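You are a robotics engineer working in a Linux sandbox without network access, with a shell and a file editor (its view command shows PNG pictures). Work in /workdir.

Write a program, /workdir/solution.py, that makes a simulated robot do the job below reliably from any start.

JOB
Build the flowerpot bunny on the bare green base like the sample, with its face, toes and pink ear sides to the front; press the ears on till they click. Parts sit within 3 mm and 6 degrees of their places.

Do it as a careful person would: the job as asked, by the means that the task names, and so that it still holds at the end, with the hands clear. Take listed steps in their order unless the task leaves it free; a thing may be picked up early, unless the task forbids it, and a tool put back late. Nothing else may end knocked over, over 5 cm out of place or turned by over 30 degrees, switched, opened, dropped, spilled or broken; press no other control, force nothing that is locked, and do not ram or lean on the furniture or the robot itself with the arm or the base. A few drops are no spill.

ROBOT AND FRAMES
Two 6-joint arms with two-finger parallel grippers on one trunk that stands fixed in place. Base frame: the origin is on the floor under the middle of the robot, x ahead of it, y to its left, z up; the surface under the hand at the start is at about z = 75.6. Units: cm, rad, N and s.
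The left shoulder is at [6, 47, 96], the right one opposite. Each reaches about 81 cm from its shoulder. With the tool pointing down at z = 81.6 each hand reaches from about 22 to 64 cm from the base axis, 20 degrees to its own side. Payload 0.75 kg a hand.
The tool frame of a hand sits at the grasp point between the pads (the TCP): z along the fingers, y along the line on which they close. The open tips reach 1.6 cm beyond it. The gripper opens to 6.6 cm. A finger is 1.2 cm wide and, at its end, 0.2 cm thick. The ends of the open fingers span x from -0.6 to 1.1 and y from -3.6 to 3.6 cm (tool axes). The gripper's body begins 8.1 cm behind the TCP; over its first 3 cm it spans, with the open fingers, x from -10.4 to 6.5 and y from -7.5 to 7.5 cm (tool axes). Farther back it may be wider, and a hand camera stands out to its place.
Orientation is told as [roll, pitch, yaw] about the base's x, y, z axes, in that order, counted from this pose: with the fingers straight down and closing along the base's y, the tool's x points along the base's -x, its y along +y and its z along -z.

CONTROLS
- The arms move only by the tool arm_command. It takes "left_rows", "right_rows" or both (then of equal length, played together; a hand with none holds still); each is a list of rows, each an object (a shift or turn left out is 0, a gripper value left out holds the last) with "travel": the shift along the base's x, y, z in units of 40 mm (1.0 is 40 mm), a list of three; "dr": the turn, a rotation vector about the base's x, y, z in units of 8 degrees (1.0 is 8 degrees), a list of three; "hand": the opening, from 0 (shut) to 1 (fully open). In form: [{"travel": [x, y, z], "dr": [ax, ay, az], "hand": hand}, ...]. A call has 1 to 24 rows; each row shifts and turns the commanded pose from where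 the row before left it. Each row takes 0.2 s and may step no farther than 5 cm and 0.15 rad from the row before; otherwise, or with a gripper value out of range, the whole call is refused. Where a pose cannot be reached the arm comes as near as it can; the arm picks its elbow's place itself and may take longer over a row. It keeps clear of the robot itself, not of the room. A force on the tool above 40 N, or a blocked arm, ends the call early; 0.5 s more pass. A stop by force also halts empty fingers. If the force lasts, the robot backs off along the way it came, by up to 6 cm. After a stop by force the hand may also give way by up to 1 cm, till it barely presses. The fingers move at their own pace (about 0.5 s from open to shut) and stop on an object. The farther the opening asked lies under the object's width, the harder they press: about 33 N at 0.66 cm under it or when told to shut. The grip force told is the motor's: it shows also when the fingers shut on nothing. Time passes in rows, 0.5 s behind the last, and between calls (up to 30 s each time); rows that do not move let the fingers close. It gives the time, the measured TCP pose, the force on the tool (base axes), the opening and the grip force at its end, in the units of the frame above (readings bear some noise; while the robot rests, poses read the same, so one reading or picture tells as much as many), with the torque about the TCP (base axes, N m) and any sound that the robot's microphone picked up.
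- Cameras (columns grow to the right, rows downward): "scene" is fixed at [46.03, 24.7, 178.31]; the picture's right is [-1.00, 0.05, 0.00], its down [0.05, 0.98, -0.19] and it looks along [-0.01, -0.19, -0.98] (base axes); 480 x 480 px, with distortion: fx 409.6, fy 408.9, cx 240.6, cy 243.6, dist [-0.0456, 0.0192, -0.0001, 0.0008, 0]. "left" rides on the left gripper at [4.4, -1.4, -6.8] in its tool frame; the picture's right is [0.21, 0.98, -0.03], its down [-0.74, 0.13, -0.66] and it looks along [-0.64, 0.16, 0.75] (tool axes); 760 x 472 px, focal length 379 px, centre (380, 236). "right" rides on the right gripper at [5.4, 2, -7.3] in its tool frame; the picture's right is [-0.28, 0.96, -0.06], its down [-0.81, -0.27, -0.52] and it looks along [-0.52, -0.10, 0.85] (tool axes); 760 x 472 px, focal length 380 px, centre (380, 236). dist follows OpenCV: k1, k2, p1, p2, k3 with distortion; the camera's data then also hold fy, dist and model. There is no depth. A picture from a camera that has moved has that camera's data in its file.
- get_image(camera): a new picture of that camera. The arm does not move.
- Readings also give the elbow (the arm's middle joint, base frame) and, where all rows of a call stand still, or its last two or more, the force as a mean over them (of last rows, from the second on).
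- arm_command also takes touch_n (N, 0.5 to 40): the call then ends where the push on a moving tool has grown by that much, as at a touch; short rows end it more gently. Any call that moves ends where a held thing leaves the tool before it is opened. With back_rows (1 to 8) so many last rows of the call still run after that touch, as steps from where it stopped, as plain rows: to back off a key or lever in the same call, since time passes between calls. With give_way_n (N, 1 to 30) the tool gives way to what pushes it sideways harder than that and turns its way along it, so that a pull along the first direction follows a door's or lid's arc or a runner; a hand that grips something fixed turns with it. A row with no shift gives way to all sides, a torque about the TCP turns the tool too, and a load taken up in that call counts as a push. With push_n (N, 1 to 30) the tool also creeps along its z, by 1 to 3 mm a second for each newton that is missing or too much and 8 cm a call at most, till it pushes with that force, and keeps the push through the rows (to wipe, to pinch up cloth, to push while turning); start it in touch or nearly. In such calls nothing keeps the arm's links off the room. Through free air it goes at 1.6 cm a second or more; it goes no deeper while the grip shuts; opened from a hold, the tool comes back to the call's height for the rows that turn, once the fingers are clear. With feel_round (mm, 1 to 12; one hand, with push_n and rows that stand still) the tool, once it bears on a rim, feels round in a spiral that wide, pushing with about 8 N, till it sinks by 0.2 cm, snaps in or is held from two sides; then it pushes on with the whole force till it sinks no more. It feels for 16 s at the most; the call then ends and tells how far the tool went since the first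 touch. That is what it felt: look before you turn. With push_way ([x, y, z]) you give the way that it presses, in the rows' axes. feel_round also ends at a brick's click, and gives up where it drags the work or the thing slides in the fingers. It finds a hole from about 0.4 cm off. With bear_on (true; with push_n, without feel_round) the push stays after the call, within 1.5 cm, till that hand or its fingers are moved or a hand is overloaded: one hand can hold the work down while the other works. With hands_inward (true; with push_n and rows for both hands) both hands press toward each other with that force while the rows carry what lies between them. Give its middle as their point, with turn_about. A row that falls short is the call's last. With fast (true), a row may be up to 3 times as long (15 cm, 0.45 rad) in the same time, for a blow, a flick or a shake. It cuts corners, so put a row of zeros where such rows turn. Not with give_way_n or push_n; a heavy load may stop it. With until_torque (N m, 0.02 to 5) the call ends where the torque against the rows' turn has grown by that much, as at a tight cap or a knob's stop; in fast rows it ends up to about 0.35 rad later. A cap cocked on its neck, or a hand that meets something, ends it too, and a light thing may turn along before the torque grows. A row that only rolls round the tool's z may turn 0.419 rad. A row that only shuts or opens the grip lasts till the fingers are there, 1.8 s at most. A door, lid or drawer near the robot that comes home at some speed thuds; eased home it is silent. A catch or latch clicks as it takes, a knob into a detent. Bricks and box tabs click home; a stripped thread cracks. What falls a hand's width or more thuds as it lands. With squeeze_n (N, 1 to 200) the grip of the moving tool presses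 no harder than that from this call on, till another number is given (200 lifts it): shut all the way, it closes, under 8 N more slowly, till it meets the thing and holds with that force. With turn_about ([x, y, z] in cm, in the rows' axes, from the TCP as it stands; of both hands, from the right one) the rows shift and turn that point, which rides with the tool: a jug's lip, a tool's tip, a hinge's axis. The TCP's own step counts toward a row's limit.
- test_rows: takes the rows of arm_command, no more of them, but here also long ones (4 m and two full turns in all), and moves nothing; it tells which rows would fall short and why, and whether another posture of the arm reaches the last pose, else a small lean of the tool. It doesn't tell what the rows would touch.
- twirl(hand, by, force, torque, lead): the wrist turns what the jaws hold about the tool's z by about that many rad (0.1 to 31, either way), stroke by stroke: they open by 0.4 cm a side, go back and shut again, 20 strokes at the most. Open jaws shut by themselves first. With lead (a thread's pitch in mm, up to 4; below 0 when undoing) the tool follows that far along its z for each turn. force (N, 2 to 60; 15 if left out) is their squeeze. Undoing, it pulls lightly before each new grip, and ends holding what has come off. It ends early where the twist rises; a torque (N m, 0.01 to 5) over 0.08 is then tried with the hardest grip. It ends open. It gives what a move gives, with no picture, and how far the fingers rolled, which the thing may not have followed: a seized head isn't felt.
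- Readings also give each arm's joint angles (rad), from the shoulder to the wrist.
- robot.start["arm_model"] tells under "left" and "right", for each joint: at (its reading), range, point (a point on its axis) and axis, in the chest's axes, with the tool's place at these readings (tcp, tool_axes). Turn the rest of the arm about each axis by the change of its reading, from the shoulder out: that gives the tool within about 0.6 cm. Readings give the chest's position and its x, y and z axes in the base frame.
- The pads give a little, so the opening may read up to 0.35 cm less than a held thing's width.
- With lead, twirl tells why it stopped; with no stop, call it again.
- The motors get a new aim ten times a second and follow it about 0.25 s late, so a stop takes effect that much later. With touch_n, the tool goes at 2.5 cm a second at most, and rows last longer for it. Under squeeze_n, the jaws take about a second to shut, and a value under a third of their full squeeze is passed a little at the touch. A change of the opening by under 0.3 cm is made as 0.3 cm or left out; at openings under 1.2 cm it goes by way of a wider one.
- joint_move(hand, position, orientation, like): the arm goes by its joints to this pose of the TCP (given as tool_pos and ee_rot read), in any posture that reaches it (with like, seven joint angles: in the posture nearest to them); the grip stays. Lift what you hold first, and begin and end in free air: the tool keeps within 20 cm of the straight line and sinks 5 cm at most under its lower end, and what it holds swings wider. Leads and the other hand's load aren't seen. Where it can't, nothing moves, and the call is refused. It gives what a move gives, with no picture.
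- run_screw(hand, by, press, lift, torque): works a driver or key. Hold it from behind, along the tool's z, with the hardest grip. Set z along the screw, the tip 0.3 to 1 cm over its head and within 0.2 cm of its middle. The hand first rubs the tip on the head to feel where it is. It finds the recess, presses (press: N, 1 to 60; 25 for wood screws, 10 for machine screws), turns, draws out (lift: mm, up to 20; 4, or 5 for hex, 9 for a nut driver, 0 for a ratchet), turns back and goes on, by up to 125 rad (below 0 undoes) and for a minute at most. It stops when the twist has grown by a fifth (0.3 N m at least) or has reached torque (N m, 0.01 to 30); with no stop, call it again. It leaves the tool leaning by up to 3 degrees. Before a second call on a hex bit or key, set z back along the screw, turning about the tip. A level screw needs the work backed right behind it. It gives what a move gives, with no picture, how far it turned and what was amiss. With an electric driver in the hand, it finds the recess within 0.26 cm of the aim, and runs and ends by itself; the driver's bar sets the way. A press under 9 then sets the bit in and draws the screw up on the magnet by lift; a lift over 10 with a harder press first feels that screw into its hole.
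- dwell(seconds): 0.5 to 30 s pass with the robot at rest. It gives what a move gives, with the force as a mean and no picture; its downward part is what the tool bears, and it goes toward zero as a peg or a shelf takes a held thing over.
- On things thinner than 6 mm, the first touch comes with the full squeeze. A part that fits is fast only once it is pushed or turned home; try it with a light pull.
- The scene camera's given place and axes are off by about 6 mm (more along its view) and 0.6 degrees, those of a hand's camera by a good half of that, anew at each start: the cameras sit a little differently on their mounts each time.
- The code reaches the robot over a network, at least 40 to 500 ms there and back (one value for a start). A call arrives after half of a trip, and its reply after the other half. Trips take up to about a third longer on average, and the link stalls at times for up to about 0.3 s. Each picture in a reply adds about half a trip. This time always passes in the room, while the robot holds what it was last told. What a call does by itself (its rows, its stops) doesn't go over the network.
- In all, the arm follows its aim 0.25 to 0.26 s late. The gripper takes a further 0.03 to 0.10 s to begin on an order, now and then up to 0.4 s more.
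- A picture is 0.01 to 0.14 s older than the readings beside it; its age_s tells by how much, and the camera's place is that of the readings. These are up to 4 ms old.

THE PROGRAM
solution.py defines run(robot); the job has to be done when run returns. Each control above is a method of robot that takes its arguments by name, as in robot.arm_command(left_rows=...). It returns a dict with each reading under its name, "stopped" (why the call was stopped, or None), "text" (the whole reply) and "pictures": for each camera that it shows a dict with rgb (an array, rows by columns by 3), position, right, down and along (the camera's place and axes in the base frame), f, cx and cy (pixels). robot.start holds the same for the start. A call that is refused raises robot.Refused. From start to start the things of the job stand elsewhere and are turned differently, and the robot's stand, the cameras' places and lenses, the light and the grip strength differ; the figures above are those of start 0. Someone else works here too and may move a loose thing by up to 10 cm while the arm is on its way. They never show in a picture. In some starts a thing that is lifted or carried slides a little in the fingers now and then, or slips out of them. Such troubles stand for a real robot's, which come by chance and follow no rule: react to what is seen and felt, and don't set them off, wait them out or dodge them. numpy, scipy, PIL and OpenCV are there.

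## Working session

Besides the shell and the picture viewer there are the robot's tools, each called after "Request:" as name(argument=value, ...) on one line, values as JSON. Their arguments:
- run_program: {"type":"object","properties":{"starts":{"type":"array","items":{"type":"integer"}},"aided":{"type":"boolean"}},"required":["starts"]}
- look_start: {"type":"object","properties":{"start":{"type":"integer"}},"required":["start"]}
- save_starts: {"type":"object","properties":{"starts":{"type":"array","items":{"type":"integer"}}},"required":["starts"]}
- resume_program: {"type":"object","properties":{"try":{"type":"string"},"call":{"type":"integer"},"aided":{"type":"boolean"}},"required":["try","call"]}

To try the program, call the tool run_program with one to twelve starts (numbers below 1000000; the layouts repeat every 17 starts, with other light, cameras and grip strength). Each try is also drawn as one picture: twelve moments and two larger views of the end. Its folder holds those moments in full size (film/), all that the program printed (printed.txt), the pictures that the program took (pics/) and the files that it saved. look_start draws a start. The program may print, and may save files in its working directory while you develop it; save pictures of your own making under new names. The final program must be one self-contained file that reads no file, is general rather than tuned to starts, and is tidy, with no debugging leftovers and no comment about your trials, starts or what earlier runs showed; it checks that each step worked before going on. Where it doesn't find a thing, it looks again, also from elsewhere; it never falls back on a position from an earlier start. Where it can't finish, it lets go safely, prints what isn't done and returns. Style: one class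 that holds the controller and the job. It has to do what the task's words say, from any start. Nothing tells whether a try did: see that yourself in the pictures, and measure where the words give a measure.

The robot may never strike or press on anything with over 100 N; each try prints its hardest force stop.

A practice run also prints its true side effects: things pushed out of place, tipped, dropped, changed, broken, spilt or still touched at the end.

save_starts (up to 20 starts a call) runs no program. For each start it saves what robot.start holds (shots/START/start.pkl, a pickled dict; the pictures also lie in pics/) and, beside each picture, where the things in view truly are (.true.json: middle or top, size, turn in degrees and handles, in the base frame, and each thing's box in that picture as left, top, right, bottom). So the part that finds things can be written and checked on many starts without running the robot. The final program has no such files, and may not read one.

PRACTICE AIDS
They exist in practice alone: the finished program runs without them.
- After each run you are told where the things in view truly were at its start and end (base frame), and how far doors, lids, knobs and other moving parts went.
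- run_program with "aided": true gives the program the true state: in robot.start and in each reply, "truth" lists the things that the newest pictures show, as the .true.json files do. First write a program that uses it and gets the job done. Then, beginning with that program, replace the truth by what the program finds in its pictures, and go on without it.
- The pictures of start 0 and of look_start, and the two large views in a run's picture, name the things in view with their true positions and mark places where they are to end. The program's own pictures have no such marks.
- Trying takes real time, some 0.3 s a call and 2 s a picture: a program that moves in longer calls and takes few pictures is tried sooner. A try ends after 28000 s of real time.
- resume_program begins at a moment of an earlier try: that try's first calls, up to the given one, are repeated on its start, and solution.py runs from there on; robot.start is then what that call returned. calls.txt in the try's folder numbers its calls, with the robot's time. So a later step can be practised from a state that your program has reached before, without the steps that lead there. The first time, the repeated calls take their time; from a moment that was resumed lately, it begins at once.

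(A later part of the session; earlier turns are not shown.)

```bash
cd /workdir; cat src/r_job.py
```

```text
    # ------------------------------------------------------------ checking the work

    def seated(self, kind):
        return next((part for part in self.things if part.kind == kind and part.seat is not None), None)

    def seat_pose(self, seat):
        """Where a part belongs: an ear on the head as that stands, any other part on the base."""
        kind, place = SEATS[seat]
        head = self.seated("head")
        if kind == "ear" and head:
            return head.pose @ shift((place - SEATS[head.seat][1]) * self.scale)
        return self.things[0].pose @ shift(np.multiply(place, self.scale))

    def twist(self, part):
        return yaw_of(inverse(self.seat_pose(part.seat)) @ part.pose)

    def skew(self, part):
        """The turn that is to be taken out of a part for it and its ears, if any, to face the front best."""
        twists = [0] + [self.twist(ear) for ear in self.group(part)[1:]]
        return self.twist(part) + (min(twists) + max(twists)) / 2

    def home(self, part):
        return self.seat_pose(part.seat) @ about(Z, self.twist(part))

    def is_free(self, part):
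        """Whether a seated part could be taken off again."""
        return not part.clicked and (part.kind in ("paw", "carrot", "ear") or part is self.group(self.things[0])[-1])

    def on_base(self, seat, doubt=1.0):
        """Centres the parts in their seats; returns the moves of the whole work and of each part within its play."""
        work = self.group(self.things[0])
        for part in work[1:]:
            self.put(part, self.home(part))
        whole = work, self.seat_pose(seat), doubt * np.array([0.2, 0.2, 0.1, 0.003, 0.003, 0.02])
        return [whole] + [self.sliding(t, 0.03, 0.1 if t.kind in ("head", "ruff") else 0.03, 0.03, 0.01) for t in work[1:]]

    def in_hand(self, arm, doubt):
        return [arm.load], arm.tool @ shift(PINCH), doubt * np.array([0.15, 0.06, 0.15, 0.03, 0.07, 0.03])

    def confirm(self, arm, thing, spread):
        """Sharpens the pose of a thing, which has to be about where it is thought to be."""
        view, before = self.snap(arm), thing.pose
        lines = self.refit(thing, [view], lambda doubt: self.sliding(thing, spread * doubt, 0.05 * doubt, 0.07, 0.01))
        self.show('confirm', lines, thing)  # DEV
        stayed = norm(thing.pose[:3, 3] - before[:3, 3]) < 0.3
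        if refuted(lines, thing, 0.2 if stayed and thing.kind == "ear" else 0.3):
            self.put(thing, before)
            raise Setback(f"the {thing.kind} is not where it was")
        self.check_front(thing, [view])

    def check_front(self, thing, views):
        """Makes sure that a thing does not face the other way than it is thought to."""
        believed, before = self.paint_shown(thing, views), thing.pose
        thing.pose = before @ about(Z, np.pi)
        print('  front', round(believed, 1), round(self.paint_shown(thing, views), 1))  # DEV
        if thing.kind != "paw" and self.paint_shown(thing, views) > believed + 1.4:
            raise Setback(f"the {thing.kind} faces the other way")
        thing.pose = before

    def check_hold(self, arm, *watchers):
        """Finds how a part sits in the fingers, in which it may have slid; returns the views that showed it."""
        views = [self.snap(eye) for eye in (arm, *watchers)]
        if not self.holds(arm):
            raise Setback(f"the {arm.load.kind} has slipped out of the fingers")
        lines = (  # DEV
        self.refit(arm.load, views, lambda doubt: self.in_hand(arm, doubt), SLACK * len(watchers))
        ); self.show('held', lines, arm.load)  # DEV
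        return views

    def holds(self, arm):
        return arm.load and arm.width > arm.load.width / 2 and arm.squeeze > 3

    def sits_well(self, part, views):
        lines = self.refit(part, views, lambda doubt: self.sliding(part, 0.1 * doubt, 0.05 * doubt, 0.2 * doubt, 0.02 * doubt))
        miss = step_between(self.home(part), part.pose)
        print('  sits', part.kind, '%.2f' % support(lines, part), miss[:5].round(2), 'twist %.1f' % np.degrees(self.twist(part)))  # DEV
        return not refuted(lines, part, 0.18) and norm(miss[:3]) < 0.3 and norm(miss[3:]) < 0.1

    def inspect(self, seat, parts):
        """Measures with both cameras how the work stands, and makes sure that some parts sit in their places."""
        views = [self.snap(arm) for arm in self.arms]
        lines = self.fit(views, self.on_base(seat), (12, 5, 3, 3), slack=SLACK)
        self.show('seated', lines, parts[0])  # DEV
        if refuted(lines, self.things[0], 0.2):
            raise Setback("the base is not where it was")
        for part in parts:
            before = part.pose
            well = self.sits_well(part, views)
            self.put(part, before)
            if self.is_free(part) and not well:
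                raise Setback(f"the {part.kind} does not sit in its place")

    # ------------------------------------------------------------ handling the parts

    def grasp(self, plan):
        """Shuts a hand on a thing; returns the pose that the thing then has relative to the tool."""
        arm, thing = plan.arm, plan.thing
        whole = thing if thing.seat is None else self.things[0]
        approach = inverse(thing.pose) @ plan.tool
        top = carry(self.solid(thing)[1], SHAPES[thing.kind].points)[:, 2].max()
        clear = top - carry(plan.tool, PINCH)[2] + 1.2
        self.travel(arm, joints_for(arm, self.above(arm, plan.tool, clear + 2)))
        self.confirm(arm, whole, 0.3)
        self.set_fingers(arm, plan.width + 1.0)
        self.creep(arm, shift(clear * Z) @ thing.pose @ approach, 0.15)
        self.confirm(arm, whole, 0.1)
        self.creep(arm, shift(0.5 * Z) @ thing.pose @ approach)
        self.glide(arm, thing.pose @ approach)
        print('  at', (arm.tool - thing.pose @ approach)[:3, 3].round(2))  # DEV
        self.set_fingers(arm, 0, squeeze_n=40 if thing.kind == "ear" else 20)
        print('  width', arm.width, plan.width)  # DEV
        if abs(arm.width - plan.width) > 0.55:
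            self.set_fingers(arm, max(arm.width, plan.width) + 1.0)
            raise Setback(f"the grip on the {thing.kind} missed")
        slip = carry(inverse(arm.tool) @ thing.pose @ approach, PINCH) - PINCH
        return shift(slip * [1, 0, 1]) @ inverse(plan.grip)

    def pick(self, plan):
        arm, thing = plan.arm, plan.thing
        thing.pose, thing.hand, thing.width, arm.load = self.grasp(plan), arm, arm.width, thing
        self.glide(arm, self.above(arm, arm.tool, 3))
        self.check_hold(arm)

    def release(self, arm):
        if arm.load:
            arm.load.pose, arm.load.hand, arm.load = self.place_of(arm.load), None, None
        self.set_fingers(arm, arm.width + 0.7)
        self.glide(arm, self.above(arm, arm.tool, 4, OPEN))
        self.land(arm)
        self.set_fingers(arm, OPEN)

    def put_down(self, arm, pose):
        thing = arm.load
        self.travel(arm, joints_for(arm, self.above(arm, pose @ inverse(thing.pose), 3)))
        self.check_hold(arm)
        self.creep(arm, shift(0.7 * Z) @ pose @ inverse(thing.pose), 0.2)
        self.glide(arm, shift(-0.2 * Z) @ pose @ inverse(thing.pose), 0.4)
        print('  at', (self.place_of(thing) - pose)[:3, 3].round(2))  # DEV
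        self.release(arm)
        thing.pose = pose
        self.confirm(arm, thing, 0.4)

    def lay_aside(self, arm):
        """Puts what a hand holds on the table, on whichever side is handiest."""
        poses = self.stopovers(arm.load, RESTS[arm.load.kind][:3])
        costs = self.grip_cost(arm, poses @ inverse(arm.load.pose), arm.load.width, arm.load) - 2 * poses[:, 2, 2]
        if costs.min(initial=np.inf) > 200:
            raise Setback(f"there is no place to put the {arm.load.kind} down")
        self.put_down(arm, poses[costs.argmin()])

    # ------------------------------------------------------------ seating the parts

    def over(self, arm, height):
        """The tool pose that holds a part some height above the seat that it is bound for."""
        return shift(height * Z) @ self.seat_pose(arm.load.goal) @ arm.load.spin @ inverse(arm.load.pose)

    def mouth(self, arm):
        """The point, on the tool, at which a held part's hole or pin begins to fit closely."""
        clear, entry = ENTRIES[arm.load.kind]
        return carry(arm.load.pose, (clear - entry) * self.scale * Z)

    def offset(self, arm):
        return carry(arm.tool, self.mouth(arm)) - carry(self.over(arm, 0), self.mouth(arm))

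    def watch(self, watcher, marks, other_tools, frontal):
        """Brings a camera to where it will see some marks past the other hand, and checks the base from there."""
        other_q = joints_for(self.other(watcher), np.array(other_tools))
        q = self.viewpoint(watcher, marks, other_q, -frontal * self.things[0].pose[:3, 1])
        if q is None:
            raise Setback(f"the {watcher.name} camera has no view of the work")
        self.travel(watcher, q)
        self.confirm(watcher, self.things[0], 0.2)

    def sight(self, arm, doubt):
        """Measures a held part against the work with both cameras; returns their views."""
        before = self.offset(arm)  # DEV
        views = self.check_hold(arm, self.other(arm))
        lines = self.fit(views, [self.in_hand(arm, doubt), *self.on_base(arm.load.goal, doubt)], (12, 5, 3, 3), slack=SLACK)
        self.show('sight', lines, arm.load)  # DEV
        print('  offset', before.round(2), self.offset(arm).round(2), np.degrees(step_between(self.over(arm, 0), arm.tool)[3:]).round(1))  # DEV
        for subject in (self.things[0], arm.load):
            if refuted(lines, subject, 0.2):
                raise Setback(f"the {subject.kind} is not where it should be")
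        return views

    def thread(self, arm):
        """Starts a held part on its peg or in its hole while the other hand's camera watches."""
        part = arm.load
        clear, entry = np.multiply(ENTRIES[part.kind], self.scale)
        peg = carry(self.seat_pose(part.goal), clear * Z)
        host = min(self.group(self.things[0]),
                   key=lambda t: depth_outside(SHAPES[t.kind], carry(inverse(t.pose), peg) / self.scale))
        self.watch(self.other(arm), [(peg, host), (peg + 2 * Z, part)],
                   [self.over(arm, height) for height in (clear + 1.5, 0, clear + 5)],
                   {"ear": 2.5, "head": 1.5}.get(part.kind, 0))
        self.travel(arm, joints_for(arm, self.above(arm, self.over(arm, clear), 3)))
        self.check_hold(arm)
        self.creep(arm, self.over(arm, clear + 1.5), 0.2)
        self.check_front(part, self.sight(arm, 1.0))
        for radius in np.linspace(0.17, 0.3, 6) - 0.05 * (part.kind == "ear"):
            self.creep(arm, self.over(arm, entry + 0.5), 0.15, self.mouth(arm))
            self.sight(arm, 0.7)
            self.creep(arm, self.over(arm, entry + 0.3), 0.08, self.mouth(arm))
            self.wiggle(arm, self.over(arm, entry - 0.7), 0.8, radius)
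            print('  down', (self.offset(arm) - entry * Z).round(2), self.reply[arm.name + '_contact_force'])  # DEV
            if self.offset(arm)[2] < entry - 0.4:
                return
            self.sight(arm, 0.5)  # DEV
            self.glide(arm, shift(0.8 * Z) @ arm.tool)
        raise Setback(f"the {part.kind} does not go on")

    def click_on(self, arm):
        """Swivels the head by its peg into line with a held ear, and presses ever harder till the ear clicks."""
        ear, q, aside = arm.load, arm.q, np.zeros(3)

        def twist():
            self.sight(arm, 0.5)
            return yaw_of(inverse(self.seat_pose(ear.goal)) @ self.place_of(ear))

        for attempt in range(14):
            angle = twist()
            if abs(angle) < 0.02 + 0.002 * attempt:
                self.bear(arm, q, self.mouth(arm), 4, aside)
                if ear.clicked or abs(twist()) < 0.04 + 0.002 * attempt:
                    break
                angle = 0
            lever = self.seat_pose(ear.goal)[:3, 3] - self.seated("head").pose[:3, 3]
            aside = aside + np.cross(Z, lever) * np.clip(0.7 * angle + 0.012 * np.sign(angle), -0.08, 0.08)
            self.bear(arm, q, self.mouth(arm), 0, aside)
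        for force in (7, 10, 13, 16, 20, 24, 28):
            if not ear.clicked and self.offset(arm)[2] > -0.45:
                self.bear(arm, q, self.mouth(arm), force, aside)
        self.bear(arm, arm.q, PINCH, 0, 0 * aside)

    def leave_seated(self, arm):
        part = arm.load
        print('  home', self.offset(arm).round(2), self.reply[arm.name + '_contact_force'])  # DEV
        part.pose, part.seat, part.hand, arm.load = self.seat_pose(part.goal) @ part.spin, part.goal, None, None
        self.release(arm)
        self.inspect(part.seat, [part])

    def insert(self, arm, seat, pose):
        arm.load.goal, arm.load.spin = seat, inverse(self.seat_pose(seat)) @ pose
        self.thread(arm)
        if arm.load.kind == "ear":
            self.click_on(arm)
        else:
            self.wiggle(arm, self.over(arm, -0.4), self.offset(arm)[2] + 0.4, 0.08)
        self.leave_seated(arm)

    def take_in_seat(self, part):
        """Shuts a hand, with room to straighten it, on a seated part; returns the arm and the part's pose on its tool."""
        grips, widths, drawbacks = grips_for(part.kind, self.scale)
        tools = part.pose @ about(Z, [0, np.clip(-self.skew(part), -0.7, 0.7)])[:, None] @ grips
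        costs = [self.grip_cost(arm, tools, widths, part).sum(0) for arm in self.arms] + drawbacks
        side, grip = np.unravel_index((costs + self.random.uniform(0, 0.2, costs.shape)).argmin(), costs.shape)
        print('PLAN in seat', part.kind, np.degrees(self.twist(part)).round(1), costs[side, grip].round(2))  # DEV
        if costs[side, grip] > 50:
            raise Setback(f"no hand gets at the {part.kind} in its seat")
        plan = Record(arm=self.arms[side], thing=part, tool=tools[0, grip], grip=grips[grip], width=widths[grip])
        marks = [(point, part) for point in carry(self.solid(part)[1], MARKS[part.kind][2])]
        self.watch(self.other(plan.arm), marks, [*tools[:, grip], shift(8 * Z) @ plan.tool], 2.5)
        return plan.arm, self.grasp(plan)

    def press_again(self, ear):
        arm, ear.pose = self.take_in_seat(ear)
        ear.seat, ear.hand, ear.width, arm.load = None, arm, arm.width, ear
        self.click_on(arm)
        self.leave_seated(arm)
        if not ear.clicked:
            raise Setback("the ear does not click")

    def true_up(self, head):
        """Takes the head where it sits and turns its face to the front."""
        arm, _ = self.take_in_seat(head)
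        for limit in (0.7, 0.1, 0.1):
            self.inspect(head.seat, [head])
            if abs(self.skew(head)) > 0.015:
                hold = inverse(arm.tool) @ head.pose
                self.glide(arm, head.pose @ about(Z, np.clip(-self.skew(head), -limit, limit)) @ inverse(hold))
                self.put(head, arm.tool @ hold)
        self.release(arm)
        self.inspect(head.seat, [head])

    # ------------------------------------------------------------ the job

    def survey(self):
        """Postures from which a hand's camera overlooks the table, a little different each time."""
        return [*SURVEY + self.random.uniform(-0.05, 0.05, SURVEY.shape) * [1, 0.4, 0.4, 1, 1, 2], REST]

    def first_look(self):
        views = []
        for arm in self.arms:
            self.follow(arm, list(joint_steps(arm, arm.q, REST, 3.5)))
        for arm in self.arms:
            for q in self.survey():
                self.follow(arm, [*joint_steps(arm, arm.q, q, 3.5), q])
                self.land(arm)
                views.append(self.snap(arm))
        self.take_stock(views)
        self.complete(views)

    def back_off(self):
        for arm in self.arms:
            if arm.load and arm.load.clicked:
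                self.leave_seated(arm)
            elif self.holds(arm):
                self.glide(arm, self.above(arm, arm.tool, 2))
            elif arm.load or arm.width < OPEN - 0.3 or arm.tool[2, 3] < self.table + 20:
                self.release(arm)

    def look_again(self):
        """Backs the hands off and surveys the table anew with those that are free."""
        self.back_off()
        free, views = [arm for arm in self.arms if not arm.load], []
        for arm in free:
            self.travel(arm, REST)
        for arm in free:
            for q in self.survey():
                if self.route(arm, q)[0] < 10:
                    self.travel(arm, q)
                    views.append(self.snap(arm))
        self.review(views)

    def last_look(self):
        """Checks the finished bunny from the front."""
        parts = self.group(self.things[0])[1:]
        for arm in self.arms:
            self.watch(arm, [(self.middle_of(part), part) for part in parts], [self.other(arm).tool], 2.5)
        self.inspect(self.seated("ruff").seat, parts)

    def advance(self, seat):
        """Takes a part one leg of its way: into its seat, or to a bare spot for a better grip."""
        kind = SEATS[seat][0]
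        loose = [arm.load for arm in self.arms if arm.load] or [t for t in self.things if t.kind == kind and t.seat is None]
        if not loose:
            raise Setback(f"no loose {kind} is in sight")
        if loose[0].kind != kind:
            return self.lay_aside(loose[0].hand)
        plan = min((self.plan(thing, seat) for thing in loose), key=lambda plan: plan.cost)
        thing = plan.thing
        print('PLAN', seat, kind, plan.arm.name, round(plan.cost, 2))  # DEV
        thing.failures += 1
        if not thing.hand:
            if plan.cost > (50 if thing.failures < 3 else 170):
                raise Setback(f"no grip gets the {kind} to its seat")
            self.pick(plan)
        final = plan.left == 0
        costs = self.grip_cost(thing.hand, plan.poses @ inverse(thing.pose), thing.width, thing, np.where(final, 0.5, 1.0))
        costs = costs * np.where(final, 2, 1) + plan.left + 20 * final * (thing.failures % 4 == 0)
        if costs.min() > 100:
            self.lay_aside(thing.hand)
        elif final[costs.argmin()]:
            self.insert(thing.hand, seat, plan.poses[costs.argmin()])
        else:
            self.put_down(thing.hand, plan.poses[costs.argmin()])
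        thing.failures -= thing.failures % 4 > 0

    def empty_seats(self):
        return [seat for seat in range(len(SEATS)) if all(t.seat != seat for t in self.things)]

    def head_askew(self):
        head = self.seated("head")
        return head and abs(self.skew(head)) > (0.2 if self.empty_seats() else 0.04)

    def loose_ears(self):
        return [t for t in self.things if t.kind == "ear" and t.seat is not None and not t.clicked]

    def step(self):
        """Does the next thing that the bunny needs; returns whether it stands finished."""
        hands_free = not any(arm.load for arm in self.arms)
        if not self.things:
            self.first_look()
        elif self.loose_ears() and hands_free:
            self.press_again(self.loose_ears()[0])
        elif self.head_askew() and hands_free:
            self.true_up(self.seated("head"))
        elif self.empty_seats():
            self.advance(self.empty_seats()[0])
        else:
            self.last_look()
            return not self.head_askew()
        return False

    def wind_up(self):
        """Puts down whatever is held, takes the hands away and tells what is not done."""
        for _ in range(4):
            try:
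                self.back_off()
                for arm in self.arms:
                    if arm.load:
                        self.lay_aside(arm)
                    self.travel(arm, REST)
                break
            except (Setback, self.robot.Refused) as setback:
                print(f"Setback: {setback}")
        undone = [f"the {SEATS[seat][0]} is not in its seat" for seat in self.empty_seats()]
        undone += ["an ear has not clicked"] * len(self.loose_ears()) + ["the head is askew"] * bool(self.head_askew())
        print("Not done: " + "; ".join(undone) if undone else "The bunny is built.")

    def work(self):
        unsure, setbacks = False, 0
        for _ in range(MOST_STEPS):
            self.checkpoint()  # DEV
            try:
                if unsure and self.things:
                    self.look_again()
                elif self.step():
                    break
                unsure = False
            except (Setback, self.robot.Refused) as setback:
                print(f"Setback: {setback}")
                unsure, setbacks = True, setbacks + 1
                if setbacks > MOST_SETBACKS:
                    break
        self.wind_up()


def run(robot):
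    BunnyBuilder(robot).work()
```

```bash
cd /workdir; cat src/o_survey.py src/m_motion.py src/f_grips.py; cat runs/025_start130/out.txt | head -60
```

```text
    def refit(self, thing, views, move, slack=0.0):
        """Fits a thing near its believed pose, or farther off where that is clearly better; move takes a doubt."""
        before, trials = thing.pose, []
        for doubt, reaches, handicap in SEARCHES:
            self.put(thing, before)
            lines = self.fit(views, [move(doubt)], reaches, slack=slack)
            count = sum(line.rim.sum() for line in lines) + 100
            trials.append((evidence(lines) / count - handicap, thing.pose, lines))
        _, pose, lines = max(trials, key=lambda trial: trial[0])
        self.put(thing, pose)
        return lines

    def paint_shown(self, thing, views):
        """How clearly the views show a thing's front paint where its pose puts it; below 0 where it is missing."""
        if thing.kind not in MARKS:
            return 0
        colour, facing, painted, plain = MARKS[thing.kind]
        contrast, shares = tint(colour) - tint(WHITE), []
        for view, pair in itertools.product(views, zip(painted, plain)):
            pose, eye = self.solid(thing, view)[1], view.camera[:3, 3]
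            points = carry(pose, pair)
            pixels = project(view, points)
            others = [(*self.solid(other, view), 0.1) for other in self.things if other is not thing]
            if (unit(eye - points[0]) @ pose[:3, :3] @ facing > 0.25 and (abs(pixels - view.centre) < view.centre).all()
                    and not hidden(eye, points, view.blockers + others).any()):
                tints = [tint(cv2.getRectSubPix(view.rgb, (1, 1), tuple(at))[0, 0] * view.arm.balance) for at in pixels]
                shares.append((tints[0] - tints[1]) @ contrast / (contrast @ contrast))
        self.total = shares  # DEV
        return np.clip(np.divide(shares, 0.2) - 1, -1, 1).sum()

    def best_views(self, views, point, count):
        """The views that show a point from nearest."""
        def shows(view):
            column, row = project(view, point).astype(int)
            return 15 < column < view.free.shape[1] - 15 and 15 < row < len(view.free) - 15 and view.free[row, column]
        return sorted(filter(shows, views), key=lambda view: norm(view.camera[:3, 3] - point))[:count]

    def middle_of(self, thing):
        points = SHAPES[thing.kind].hulls[0].points if thing.kind in ("base", "sample") else SHAPES[thing.kind].points
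        return carry(self.place_of(thing), (points.min(0) + points.max(0)) / 2 * self.scale)

    def group(self, thing):
        """A thing with the parts that sit on it."""
        riders = {"base": PINCHES, "head": ["ear"]}.get(thing.kind, [])
        return [thing] + sorted((t for t in self.things if t.seat is not None and t.kind in riders), key=lambda t: t.seat)

    def put(self, thing, pose):
        change = pose @ inverse(thing.pose)
        for member in self.group(thing):
            member.pose = frame((change @ member.pose)[:3, :3].T, carry(change, member.pose[:3, 3]))

    def sliding(self, thing, spread, swing, rise=0.03, tilt=0.003):
        swing *= thing.kind != "pot" or abs(thing.pose[2, 2]) < 0.7
        return self.group(thing), shift(self.middle_of(thing)), [spread, spread, rise, tilt, tilt, swing]

    def face(self, thing, views, *give):
        """Tries the turns that leave a thing's outline alike, and keeps the best."""
        poses, trials = thing.pose @ about(Z, np.linspace(0, 2 * np.pi, LOOKALIKES[thing.kind], endpoint=False)), []
        if thing.kind == "ear" and thing.pose[2, 2] < 0.7:
            poses = np.vstack([poses, poses @ shift(SHAPES["ear"].points.max() * self.scale * Z) @ about(X, np.pi)])
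        views = self.best_views(views, self.middle_of(thing), len(views))
        for pose in poses:
            self.put(thing, pose)
            lines = self.fit(views[:8], [self.sliding(thing, 0.1, 0.15, *give)], (4, 3))
            trials.append((evidence(lines) + 4 * self.paint_shown(thing, views), thing.pose, lines))
        _, pose, lines = max(trials, key=lambda trial: trial[0])
        self.put(thing, pose)
        return lines

    def room_at(self, points, ignored=None):
        """How far points lie outside the known things."""
        depths = [depth_outside(SHAPES[t.kind], carry(np.linalg.inv(self.solid(t)[1]), points))
                  for t in self.things if t is not ignored]
        return np.min([*depths, np.full(points.shape[:-1], 99)], 0)

    def likely_poses(self, kind, views, starts, low, high):
        """Shifted copies of the start poses, within an area, whose outlines the views show best."""
        counts = np.ceil(np.subtract(high, low) / TILE).astype(int)
        size = np.subtract(high, low) / counts
        found = []
        for index in np.ndindex(*counts):
            tile = np.r_[low + size * index + size / 2, 0]
            near = self.best_views(views, tile + (self.table + 2) * Z, 6)
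            if not near:
                continue
            cell = min(0.4, norm(near[len(near) // 2].camera[:3, 3] - tile - self.table * Z) / 90)
            spans = [np.arange(-side / 2, side / 2, cell) for side in size]
            offsets = grid(*spans, [0])
            for start in starts:
                shape, pose = self.solid(Record(kind=kind, pose=shift(tile) @ start, hand=None))
                score = sum(rim_match(view, shape, pose, offsets) for view in near) / (len(near) + 0.5)
                sheet = score.reshape(len(spans[0]), -1)
                peaks = np.flatnonzero(sheet == ndimage.maximum_filter(sheet, 7))
                found += [(score[i], tile + offsets[i], start) for i in peaks]
        tried = []
        for score, place, start in sorted(found, key=lambda entry: -entry[0])[:600]:
            thing = Record(kind=kind, pose=shift(place) @ start, hand=None, seat=None, goal=None, clicked=False, failures=0)
            thing.score = score  # DEV
            middle = self.middle_of(thing)
            if sum(norm(middle - other) < 1.5 for other in tried) < 2 and self.room_at(middle) > 0.25:
                tried.append(middle)
                yield thing

    def find(self, kind, views, starts, area, wanted=1, give=(0.1, 0.003)):
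        """Adds the things of a kind that the views bear out, none of them inside a thing already known."""
        trials = []
        for thing in itertools.islice(self.likely_poses(kind, views, starts, *area), 40):
            if len(trials) >= 6 and sum(merit > 0.45 for merit, _ in trials) >= 2 * wanted - 1:
                break
            near = self.best_views(views, self.middle_of(thing), 8)
            if len(near) >= 2:
                trials.append((support(self.fit(near, [self.sliding(thing, 0.3, 0.2, *give)], (8, 4))), thing))
        found = []
        for merit, thing in sorted(trials, key=lambda trial: -trial[0]):
            if len(found) < wanted and merit > 0.2 and self.room_at(self.middle_of(thing)) > 0.25:
                lines = self.face(thing, views, *give)
                thing.merit, thing.evidence = support(lines), evidence(lines)
                if thing.merit > 0.25:
                    found.append(thing)
                    self.things.append(thing)
        print('find', kind, ['%.2f/%.2f' % (t.merit, t.score) for t in found], 'others', ['%.2f/%.2f' % (m, t.score) for m, t in trials if self.room_at(self.middle_of(t)) > .25][:6])  # DEV
        return found

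    def guesses(self, kind, views, area, height):
        """For each way that a kind may lie, the likeliest further thing within an area; the best comes first."""
        found = []
        for rank, starts in enumerate(self.lying(kind, height)):
            if self.find(kind, views, starts, area, 1, (0.3, 0.08) if rank else (0.1, 0.003)):
                found.append((self.things[-1].evidence * (0.9 if rank else 1), self.things.pop()))
        return [thing for _, thing in sorted(found, key=lambda entry: -entry[0])]

    def close_views(self, point, thing=None):
        """Slanting views of a point from several sides, taken with the free hands."""
        views = []
        for arm in self.arms:
            for way in [] if arm.load else about(Z, self.random.uniform(0, 2) + np.arange(3) * 2.1)[:, :3, 0]:
                q = self.viewpoint(arm, [(point, thing)], [self.other(arm).q], 2 * way, 7)
                if q is not None and self.route(arm, q)[0] < 10:
                    self.travel(arm, q)
                    views.append(self.snap(arm))
            if not arm.load:
                self.travel(arm, REST)
        return views

    def seek(self, kind, views, area):
        """A further thing of a kind on the table, whichever way it lies, if a closer look bears it out."""
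        tried = []
        for guess in self.guesses(kind, views, area, self.table):
            middle = self.middle_of(guess)
            if len(tried) < 2 and all(norm(middle - other) > 2 for other in tried):
                tried.append(middle)
                self.things.append(guess)
                close = self.close_views(middle, guess) + self.best_views(views, middle, 2)
                self.things.pop()
                for thing in self.guesses(kind, close, (middle[:2] - 2.5, middle[:2] + 2.5), self.table)[:1]:
                    if thing.merit > SURE:
                        return thing
        return None

    def missing(self, kind):
        return sum(k == kind for k, _ in SEATS) - sum(t.kind == kind for t in self.things)

    def complete(self, views):
        """Looks for the parts that are not accounted for: for ears on their holder first, for all on the table."""
        for holder in [t for t in self.things if t.kind == "holder" and self.missing("ear")]:
            corners = carry(self.solid(holder)[1], SHAPES["holder"].points)
            zone, top = (corners.min(0)[:2] - 0.5, corners.max(0)[:2] + 0.5), corners[:, 2].max()
            close = self.close_views(self.middle_of(holder) + 3 * Z) + views
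            self.find("ear", close, self.lying("ear", top)[0], zone, self.missing("ear"))
            if self.missing("ear"):
                self.things += [ear for ear in self.guesses("ear", close, zone, top)[:1] if ear.merit > SURE + 0.05]
        for kind, _ in SEATS:
            if self.missing(kind):
                self.things += filter(None, [self.seek(kind, views, AREA)])

    def review(self, views):
        """Checks every thing against new views, and looks for those that are gone, first near by."""
        lost = []
        for thing in self.things:
            near = self.best_views(views, self.middle_of(thing), 6)
            if thing.hand is None and thing.seat is None and len(near) >= 2:
                before = thing.pose
                lines = self.fit(near, [self.sliding(thing, 0.3, 0.1, 0.1, 0.01)], (8, 4, 3))
                print('  review', thing.kind, '%.2f/%.2f' % (support(lines, thing), thing.merit), step_between(before, thing.pose).round(2))  # DEV
                if refuted(lines, thing, 0.6 * thing.merit):
                    self.put(thing, before)
                    lost.append(thing)
                    if thing.kind == "base":
                        self.recover_place(lost.pop(), views)
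                elif thing.kind in MARKS:
                    self.face(thing, views)
        for part in self.group(self.things[0])[:0:-1]:
            near = self.best_views(views, self.middle_of(part), 6)
            if len(near) >= 2 and self.is_free(part) and not self.sits_well(part, near):
                part.seat = None
                if refuted(self.fit(near, [self.sliding(part, 0.1, 0.1)], (3,)), part, 0.5 * part.merit):
                    lost.append(part)
        self.things = [t for t in self.things if all(t is not thing for thing in lost)]
        for thing in lost:
            if thing.kind != "ear":
                self.recover_place(thing, views)
        self.complete(views)

    def recover_place(self, thing, views):
        """Finds a thing again near the place that it has left; unless it is the base, it is forgotten if that fails."""
        group, centre = self.group(thing), self.middle_of(thing)[:2]
        area = AREA if thing.kind == "base" else (centre - 14, centre + 14)
        self.things = [t for t in self.things if all(t is not member for member in group)]
        if thing.kind in PINCHES:
            found = self.seek(thing.kind, views, area)
        else:
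            found = next(iter(self.guesses(thing.kind, views, area, self.table)), None)
        if found or thing.kind == "base":
            self.things = sorted(self.things + group, key=lambda t: t.kind != "base")
        if found:
            self.put(thing, found.pose)
            thing.merit = support(self.face(thing, views), thing) if len(group) > 1 else found.merit
            print('FOUND', thing.kind, thing.merit.round(2), self.middle_of(thing).round(1), thing.pose[:3, 2].round(2))  # DEV

    def seat_camera(self, arm, views):
        """Finds how a camera sits on its bracket from the fingers, which stay sharp in the mean of its pictures."""
        arm.balance = white_balance(views)
        view = Record(**vars(views[0]))
        view.rgb, view.blockers = np.mean([view.rgb for view in views], 0).astype(np.uint8), []
        jaws = Record(kind="jaws", pose=np.eye(4), hand=arm)
        l = self.fit([view], [([jaws], view.camera, [0.3] * 3 + [0.002] * 3)], (70, 40, 15, 5, 3))
        arm.error[6:12] = step_between(arm.bracket, inverse(jaws.pose) @ nudge(arm.bracket, arm.error[6:12]))
        print('jaws', round(support(l), 2), arm.error[6:12].round(3))  # DEV

    def take_stock(self, views):
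        """Calibrates the arms on the survey's views and finds the things in them."""
        self.things, self.scale = [], 1.0
        for arm in self.arms:
            self.seat_camera(arm, [view for view in views if view.arm is arm])
        self.table, self.tabletop, self.doubt = calibrate(self.arms, [self.register(view) for view in views], self.table)
        self.scale = 1.02
        for view in views:
            self.register(view)
        for kinds, rise in ((["base"], 0.3), (["sample", "holder", "head", "pot", "ruff", "carrot", "paw"], 0.1)):
            for kind in kinds:
                self.find(kind, views, self.lying(kind, self.table)[0], AREA, 1 + (kind == "paw"), (rise, 0.003))
            if not self.things:
                raise Setback("the bare base is not in sight")
            self.level(views)
        self.things = [t for t in self.things if t.merit > SURE or t.kind not in PINCHES]
        self.bare = self.bare_spots(views)

    def bare_spots(self, views):
        """Spots between the things where the table shows nothing else, as (x, y, distance from all that is odd)."""
        spans = [np.arange(a, b, 0.5) for a, b in zip(*AREA)]
        cells = grid(*spans, [self.table])
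        tints = []
        for view in views:
            seen = np.where(view.free[..., None], tint(cv2.blur(view.rgb, (5, 5)) * view.arm.balance), np.nan)
            tints.append(cv2.remap(seen, np.float32(project(view, cells)).reshape(len(spans[0]), -1, 2), None,
< truncated lines 256-262 >
...image.distance_transform_edt(~odd.reshape(len(spans[0]), -1)).ravel(), inset + 1)
        self.chart = tints.reshape(len(spans[0]), -1, 3), clear.reshape(len(spans[0]), -1)  # DEV
        return np.c_[cells[:, :2], clear][clear > 4.5]

    def lying(self, kind, height):
        """For each way that a kind may lie, its poses over the origin."""
        return [shift(height * Z) @ about(Z, np.radians(range(0, 360, 15) if rank else YAWS[kind]))
                @ resting(kind, rest, self.scale) for rank, rest in enumerate(RESTS[kind])]

    def level(self, views):
        """Refines calibration, scale and table height with all things resting on one level table."""
        for reaches in ((4, 4, 3), (3, 2)):
            for thing in self.things:
                thing.pose[2, 3] = self.lying(thing.kind, self.table)[0][0, 2, 3]
            moves = [self.sliding(t, 0.2, 0.05, *((0.05, 0.01) if t.kind == "carrot" else (0, 0))) for t in self.things]
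            self.fit(views, moves + [(self.things, np.eye(4), 0.3 * np.eye(6)[2])], reaches, self.doubt)
            self.table = self.things[0].pose[2, 3]
        for view in views:
            self.register(view)


TABLE_GUESS = 75.6
AREA = (22, -58), (74, 52)
OPEN = 6.6
TRUNK_FRONT = 14
CLUTTER = 5  # the height up to which unknown things may lie on the table
REGRIP = 1.5
MOST_STEPS, MOST_SETBACKS = 80, 14
MOST_SETBACKS = 5  # DEV
# How far above its seat a part passes the top of its peg, and how far above it the two begin to fit closely.
ENTRIES = {"paw": (0.72, 0.72), "carrot": (1.04, 1.04), "pot": (7.77, 3.2), "ruff": (2.76, 2.76), "head": (1.95, 1.95),
           "ear": (0.75, 0.75)}
CLOUD = 0.5 * np.vstack([np.eye(3), -np.eye(3)])
HAND_SPINE = np.array([(0, 0, -2), (0, 5, -8), (0, -5, -8), (3, 0, -8), (-8, 0, -11), (0, 0, -14), (0, 0, -20)])
SIZE_SPREAD = 0.04
VIEW_NOISE = np.array([0.03, 0.03, 0.03, 1e-3, 1e-3, 1e-3, 0.25])
SURE = 0.38  # the share of its outline that the pictures have to bear out for a part to count as found
SLACK = 0.12  # how far the two arms may disagree about a place
# Ever wider searches for a thing: the doubt about its pose, the reaches in pixels and the handicap.
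SEARCHES = ((0.5, (4, 3), 0), (1, (16, 6, 3), 0.025), (3.5, (45, 16, 6, 3), 0.06))
REST = np.array([0.2, -0.1, 1.6, 0.0, 1.3, 0.0])
SURVEY = np.array([
    [0.3, 0.1, 1.4, -0.3, 1.5, -1.1], [0.3, 0.3, 1.2, -0.3, 1.8, -0.4], [0.5, 0.3, 1.3, -0.1, 1.1, -2.5],
    [1.0, 0.5, 1.1, -0.9, 1.6, -2.3], [0.9, 0.5, 1.0, 0.0, 0.9, -1.9], [1.2, 0.2, 1.5, -0.7, 0.9, -1.9],
    [0.8, 0.3, 1.3, 0.7, 1.3, 0.7], [0.8, 0.4, 1.1, 0.4, 1.6, 1.0], [0.8, 0.3, 1.3, 0.6, 0.9, 1.6],
    [0.8, 0.0, 1.6, 0.2, 1.3, 2.0], [0.2, -0.2, 1.9, 0.7, 1.0, 2.2], [0.4, 0.1, 1.4, 0.2, 1.9, 0.6]])


class Setback(Exception):
    """A step did not come out as planned."""


class BunnyBuilder:
    def __init__(self, robot):
        self.robot = robot
        self.reply = robot.start
        self.random = np.random.default_rng(0)
        self.things, self.scale, self.table = [], 1.0, TABLE_GUESS
        self.arms = []
        for name, side in SIDES.items():
            model, picture = robot.start["arm_model"][name], robot.start["pictures"][name]
            tool = frame(model["tool_axes"], np.add(model["tcp"], robot.start["chest position"]))
            plain = Record(side=side, root=shift(SHOULDER * [1, side, 1]))
            self.arms.append(Record(
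                **vars(plain), plain=plain, name=name, bracket=inverse(tool) @ camera_pose(picture),
                error=np.zeros(ERRORS), heading=np.zeros(6), aim=None, landings=0, load=None,
                balance=np.ones(3, np.float32)))
        self.take_in(robot.start)

    # ------------------------------------------------------------ driving the arms

    def take_in(self, reply):
        """Notes a reply; the finer tool position sharpens the coarse joint readings."""
        self.reply = reply
        for arm in self.arms:
            if arm.load and arm.load.kind == "ear" and arm.load.goal:
                arm.load.clicked |= any(sound in str(reply.get("heard")) for sound in ("click", "snap"))
            q = np.array(reply[arm.name + "_joint angles"])[JOINTS]
            miss = reply[arm.name + "_tool_pos"] - tool_at(arm.plain, q)[:3, 3]
            arm.q = q + np.linalg.pinv(jacobian(arm, q)[:3]) @ miss + arm.error[:6]
            arm.tool = tool_at(arm, arm.q)
            arm.width, arm.squeeze = reply[arm.name + "_grip_width"], reply[arm.name + "_finger_force"]

    def follow(self, arm, path, brace=0, heading=None):
        """Drives through a list of true joint angles, leading each joint by its sag, its stiction and a brace."""
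        if not arm.landings:
            arm.aim = shift(0.4 * Z) @ tool_at(arm.plain, arm.q - arm.error[:6])
            arm.landings = 1
        rows = []
        for before, q in zip([arm.q, *path], path):
            moving = abs(q - before) > 7e-4
            arm.heading = np.where(moving, np.sign(q - before), arm.heading) if heading is None else heading
            aim = tool_at(arm.plain, q - arm.error[:6] + lead(arm, q, arm.heading) + brace)
            step = step_between(arm.aim, aim)
            count = int(max(norm(step[:3]) / 4.9, norm(step[3:]) / 0.148)) + 1
            rows += [{"travel": (step[:3] / count / 4).tolist(), "dr": np.degrees(step[3:] / count / 8).tolist()}] * count
            arm.aim = aim
        for first in range(0, len(rows), 24):
            self.take_in(self.robot.arm_command(**{arm.name + "_rows": rows[first:first + 24]}))
            trouble = self.reply["stopped"] or next((v for k, v in self.reply.items() if "out of reach" in k), None)
            if trouble:
                arm.landings = 0
                raise Setback(f"the {arm.name} arm was held up: {trouble}")

    def land(self, arm):
        """Corrects the belief about the commanded pose, which a stop resets, from where the arm rests in free air."""
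        implied = tool_at(arm.plain, arm.q - arm.error[:6] + lead(arm, arm.q, arm.heading))
        arm.aim = nudge(arm.aim, step_between(arm.aim, implied) / min(arm.landings, 5))
        arm.landings += 1

    def glide(self, arm, goal, stride=1.5):
        """Moves the tool straight to a pose."""
        step = step_between(arm.tool, goal)
        count = int(max(norm(step[:3]) / stride, norm(step[3:]) / 0.08)) + 1
        path = joints_for(arm, nudge(arm.tool, np.outer(np.arange(1, count + 1) / count, step)))
        if abs(np.diff([arm.q, *path], axis=0)).max() > 1:
            raise Setback(f"the {arm.name} arm cannot reach straight on")
        self.follow(arm, [*path, path[-1]][:2 * count - 1])

    def creep(self, arm, goal, tolerance=0.12, point=PINCH):
        """Glides to a pose in free air, a few times if need be, learning the joints' sag, till a tool point is there."""
        for attempt in range(4):
            self.glide(arm, goal)
            miss = norm((carry(arm.tool, point) - carry(goal, point)) * [1, 1, 0.5])
            if miss > 0.4 and attempt:
                raise Setback(f"something is in the {arm.name} hand's way")
            self.land(arm)
            if miss < tolerance * (1 + attempt / 4):
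                break
        print('  creep', attempt + 1, miss.round(2))  # DEV

    def wiggle(self, arm, goal, height, radius):
        """Lowers the tool from a height onto a pose in a widening spiral, so that a part finds its peg or hole."""
        share = np.linspace(0, 1, 21)
        offsets = carry(about(Z, 5 * np.pi * share + self.random.uniform(0, 2 * np.pi)), radius * X)
        offsets *= np.r_[0.3 + 0.7 * share[:-1], 0][:, None]
        self.follow(arm, list(joints_for(arm, shift(offsets + np.outer(height * (1 - share ** 0.6), Z)) @ goal)))

    def bear(self, arm, q, point, force, aside):
        """Keeps a posture, held by its stiction, while a tool point bears down and the wrist alone shifts it aside."""
        places = carry(tool_at(arm, q + 1e-5 * np.eye(7, 6)), point)
        slopes = (places[:6] - places[6]) / 1e-5
        brace = -force * slopes[:, 2] / STIFFNESS
        brace[3:5] += np.linalg.lstsq(slopes[3:5].T, aside, rcond=0.1)[0]
        self.follow(arm, [q, q], brace, heading=np.eye(6)[1] * (force > 0))
        print('  BEAR', force, np.round(aside, 3), (carry(arm.tool, point) - places[6]).round(3), self.reply[arm.name + '_contact_force'])  # DEV

    def set_fingers(self, arm, width, **options):
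        rows = [{"hand": float(np.clip(width / OPEN, 0, 1))}, {}]
        self.take_in(self.robot.arm_command(**{arm.name + "_rows": rows}, **options))


# ---------------------------------------------------------------- grips and the room that a hand needs
# A ball is (x, y, z, radius, the gap that it likes to keep).

def finger_balls():
    depth, across = grid([0.1, 0.45, 0.85, 1.35, 2, 2.8, 3.8, 5, 6.4, 7.6], [0, 0.5, 1]).T
    radius = 0.1 + 0.16 * depth
    x = (1 - across) * (-0.1 - 0.25 * depth) + across * (0.73 + 0.07 * depth)
    return np.c_[x, 0.1 + 0.26 * depth, 1.66 - depth, radius, 0.1 + 0.17 * depth]


FINGER_BALLS = finger_balls()
PALM_BALLS = np.vstack([grid([-1.8, 1.1], np.linspace(-6, 6, 7), [-8.4], [2.0], [1.5]),
                        grid([-0.7], [0], [-12, -15, -18, -21], [3.7], [1.5]),
                        grid([-5.5, -8, -10.2], [-0.8, 0.8], [-11.3], [2.5], [1.5]),
                        grid([3.5, 5.5], [0], [-10], [1.6], [1.5])])
FOREARM_BALLS = grid([0], [0], np.arange(9, 31, 3), [3.4], [2.0])
PINCH = np.array([0.31, 0, 1.16])
# Where each kind may be pinched: (y, z, turn from y to the closing line in degrees, width, drawback).
PINCHES = {"paw": [(0, 0.9, 90 * Z, 2.22, 0), (0, 0.9, 0 * Z, 3.24, 0.3), (0, 0.5, 0 * Z, 3.24, 0.6),
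                   (0, 0.5, 90 * Z, 2.22, 0.6)],
           "carrot": [(0.1, 3.5, 90 * Z, 1.5, 0), (0.2, 0.8, 90 * Z, 0.72, 1.5)],
           "pot": [(0, 0.9, 90 * Z, 5.52, 0), (0, 2.4, 90 * Z, 4.85, 1)],
           "ruff": [(0, 0.8, way * Z, 4.72, 0) for way in range(0, 180, 15)],
           "head": [(0, 1.9, way * Z, 4.95, 0) for way in range(0, 180, 15)],
           "ear": [(0, 3.2, 0 * Z, 0.92, 0), *[(y, 3.0, 90 * Z, 1.73, 1.5) for y in (0.3, -0.3)],
                   *[(y, 2.78, 90 * X, 5.56, 3) for y in (0.25, -0.25)]]}
ROUND_KINDS = ("pot", "ruff", "carrot")


def hand_balls(arm, *widths):
    """The balls of a hand with its fingers at each of some openings."""
    camera = np.r_[carry(nudge(arm.bracket, arm.error[6:12]), -0.9 * Z), 1.6, 1.5]
    finger = np.vstack([FINGER_BALLS + [0, min(width, OPEN) / 2, 0, 0, 0] for width in widths])
    return np.vstack([finger, finger * [1, -1, 1, 1, 1], PALM_BALLS, camera])


def grips_for(kind, scale):
    """Tool poses in the frame of a thing, with the width and the drawback of each."""
    leans = about(Y, np.radians(np.arange(0, 360, 10)))
    poses = [shift([0, y * scale, z * scale]) @ turn(np.radians(way)) @ about(Z, flip) @ leans @ shift(-PINCH)
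             for y, z, way, _, _ in PINCHES[kind] for flip in (0, np.pi)]
    widths, drawbacks = np.repeat([pinch[3:] for pinch in PINCHES[kind]], 2 * len(leans), 0).T
    return np.vstack(poses), widths * scale, drawbacks


def approaches(kind, pose, grips):
    """Tool poses that lead to some grips on a thing, in a few variants, and the drawback of each variant.

    A hand that stands a little aside or askew pushes a slim thing into line as it shuts; the pot is alike all round.
    """
    if kind == "pot":
        return pose @ about(Z, np.radians(range(0, 180, 15)))[:, None] @ grips, 0
    aside, askew = grid([0, -0.3, 0.3], [0, -0.25, 0.25, -0.5, 0.5] if kind in ("carrot", "ear") else [0]).T
    pinches = nudge(pose @ grips @ shift(PINCH + np.outer(aside, Y))[:, None], np.outer(askew, np.eye(6)[5])[:, None])
    return pinches @ shift(-PINCH), (2 * abs(aside) + 8 * abs(askew))[:, None]


def strain(q):
    """How badly a posture suits fine work: nearly stretched or folded, the wrist straight or at its stops."""
    ease = np.maximum(0, np.maximum([-1.2, -0.6, 1.1, -2.2, 0.65, -2.5] - q, q - [1.15, 0.9, 2.0, 2.2, 1.7, 2.5]))
    return np.where((ease < [0.25, 0.25, 0.5, 0.5, 0.35, 0.35]).all(-1), 6 * (ease ** 2).sum(-1), np.inf)


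def crowding(gaps, wishes):
    """The cost of the tightest of some gaps, given the gap that each ball likes to keep."""
    tightness = np.maximum(0, (wishes - gaps) / (wishes + 0.1)).max(-1)
    return np.where(tightness < 1, 2 * tightness ** 2, 100 * tightness)
CHECKPOINT 0 t 0.0
jaws 0.83 [ 0.331  0.054 -0.59   0.001 -0.003  0.001]
jaws 0.82 [-0.557  0.207 -0.124 -0.002  0.004 -0.001]
cal 537 [-0.006  0.008  0.004 -0.001 -0.004 -0.   ] [ 0.006 -0.008 -0.004 -0.001  0.004 -0.   ] 0.00019
find base ['0.70/0.54'] others ['0.24/0.26', '0.11/0.22', '0.09/0.17', '0.07/0.15']
find sample ['0.53/0.39'] others []
find holder ['0.72/0.41'] others ['0.36/0.32', '0.25/0.30']
find head ['0.67/0.45'] others ['0.14/0.31', '0.18/0.26', '0.15/0.25', '0.10/0.23', '0.18/0.22']
find pot ['0.51/0.49'] others ['0.12/0.31', '0.18/0.30', '0.10/0.23', '0.12/0.21']
find ruff ['0.64/0.53'] others ['0.22/0.29', '0.13/0.26', '0.10/0.23', '0.14/0.20', '0.13/0.20']
find carrot ['0.80/0.57'] others ['0.22/0.30', '0.22/0.30']
find paw ['0.57/0.56', '0.50/0.49'] others ['0.17/0.33', '0.17/0.31', '0.15/0.28', '0.15/0.27', '0.12/0.27', '0.13/0.27']
  viewpoint 1.79 dist 23 dip 50 front 0.76
  travel left cost 2.5 2 [ 0.86  0.89  0.89  0.19  0.74 -2.05]
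  viewpoint 1.84 dist 20 dip 56 front 0.78
  travel left cost 1.1 4 [ 1.16  0.95  0.86 -0.26  0.89  1.52]
  viewpoint 2.10 dist 26 dip 52 front -0.76
  travel left cost 0.4 2 [ 0.93  0.69  1.13  0.07  0.8  -0.29]
  travel left cost 103.8 2 [ 0.2 -0.1  1.6  0.   1.3  0. ]
Setback: the left arm has no free way
CHECKPOINT 64 t 131.2
  travel left cost 103.9 2 [ 0.2 -0.1  1.6  0.   1.3  0. ]
Setback: the left arm has no free way
CHECKPOINT 67 t 134.9
  travel left cost 103.8 2 [ 0.2 -0.1  1.6  0.   1.3  0. ]
Setback: the left arm has no free way
CHECKPOINT 70 t 138.4
  travel left cost 103.8 2 [ 0.2 -0.1  1.6  0.   1.3  0. ]
Setback: the left arm has no free way
CHECKPOINT 70 t 138.4
  travel left cost 103.8 2 [ 0.2 -0.1  1.6  0.   1.3  0. ]
Setback: the left arm has no free way
CHECKPOINT 70 t 138.4
  travel left cost 103.8 2 [ 0.2 -0.1  1.6  0.   1.3  0. ]
Setback: the left arm has no free way
  travel left cost 103.8 2 [ 0.2 -0.1  1.6  0.   1.3  0. ]
Setback: the left arm has no free way
  travel left cost 103.8 2 [ 0.2 -0.1  1.6  0.   1.3  0. ]
Setback: the left arm has no free way
  travel left cost 103.8 2 [ 0.2 -0.1  1.6  0.   1.3  0. ]
Setback: the left arm has no free way
  travel left cost 103.8 2 [ 0.2 -0.1  1.6  0.   1.3  0. ]
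Setback: the left arm has no free way
Not done: the paw is not in its seat; the paw is not in its seat; the carrot is not in its seat; the pot is not in its seat; the ruff is not in its seat; the head is not in its seat; the ear is not in its seat; the ear is not in its seat
wall 356 cpu 60
```

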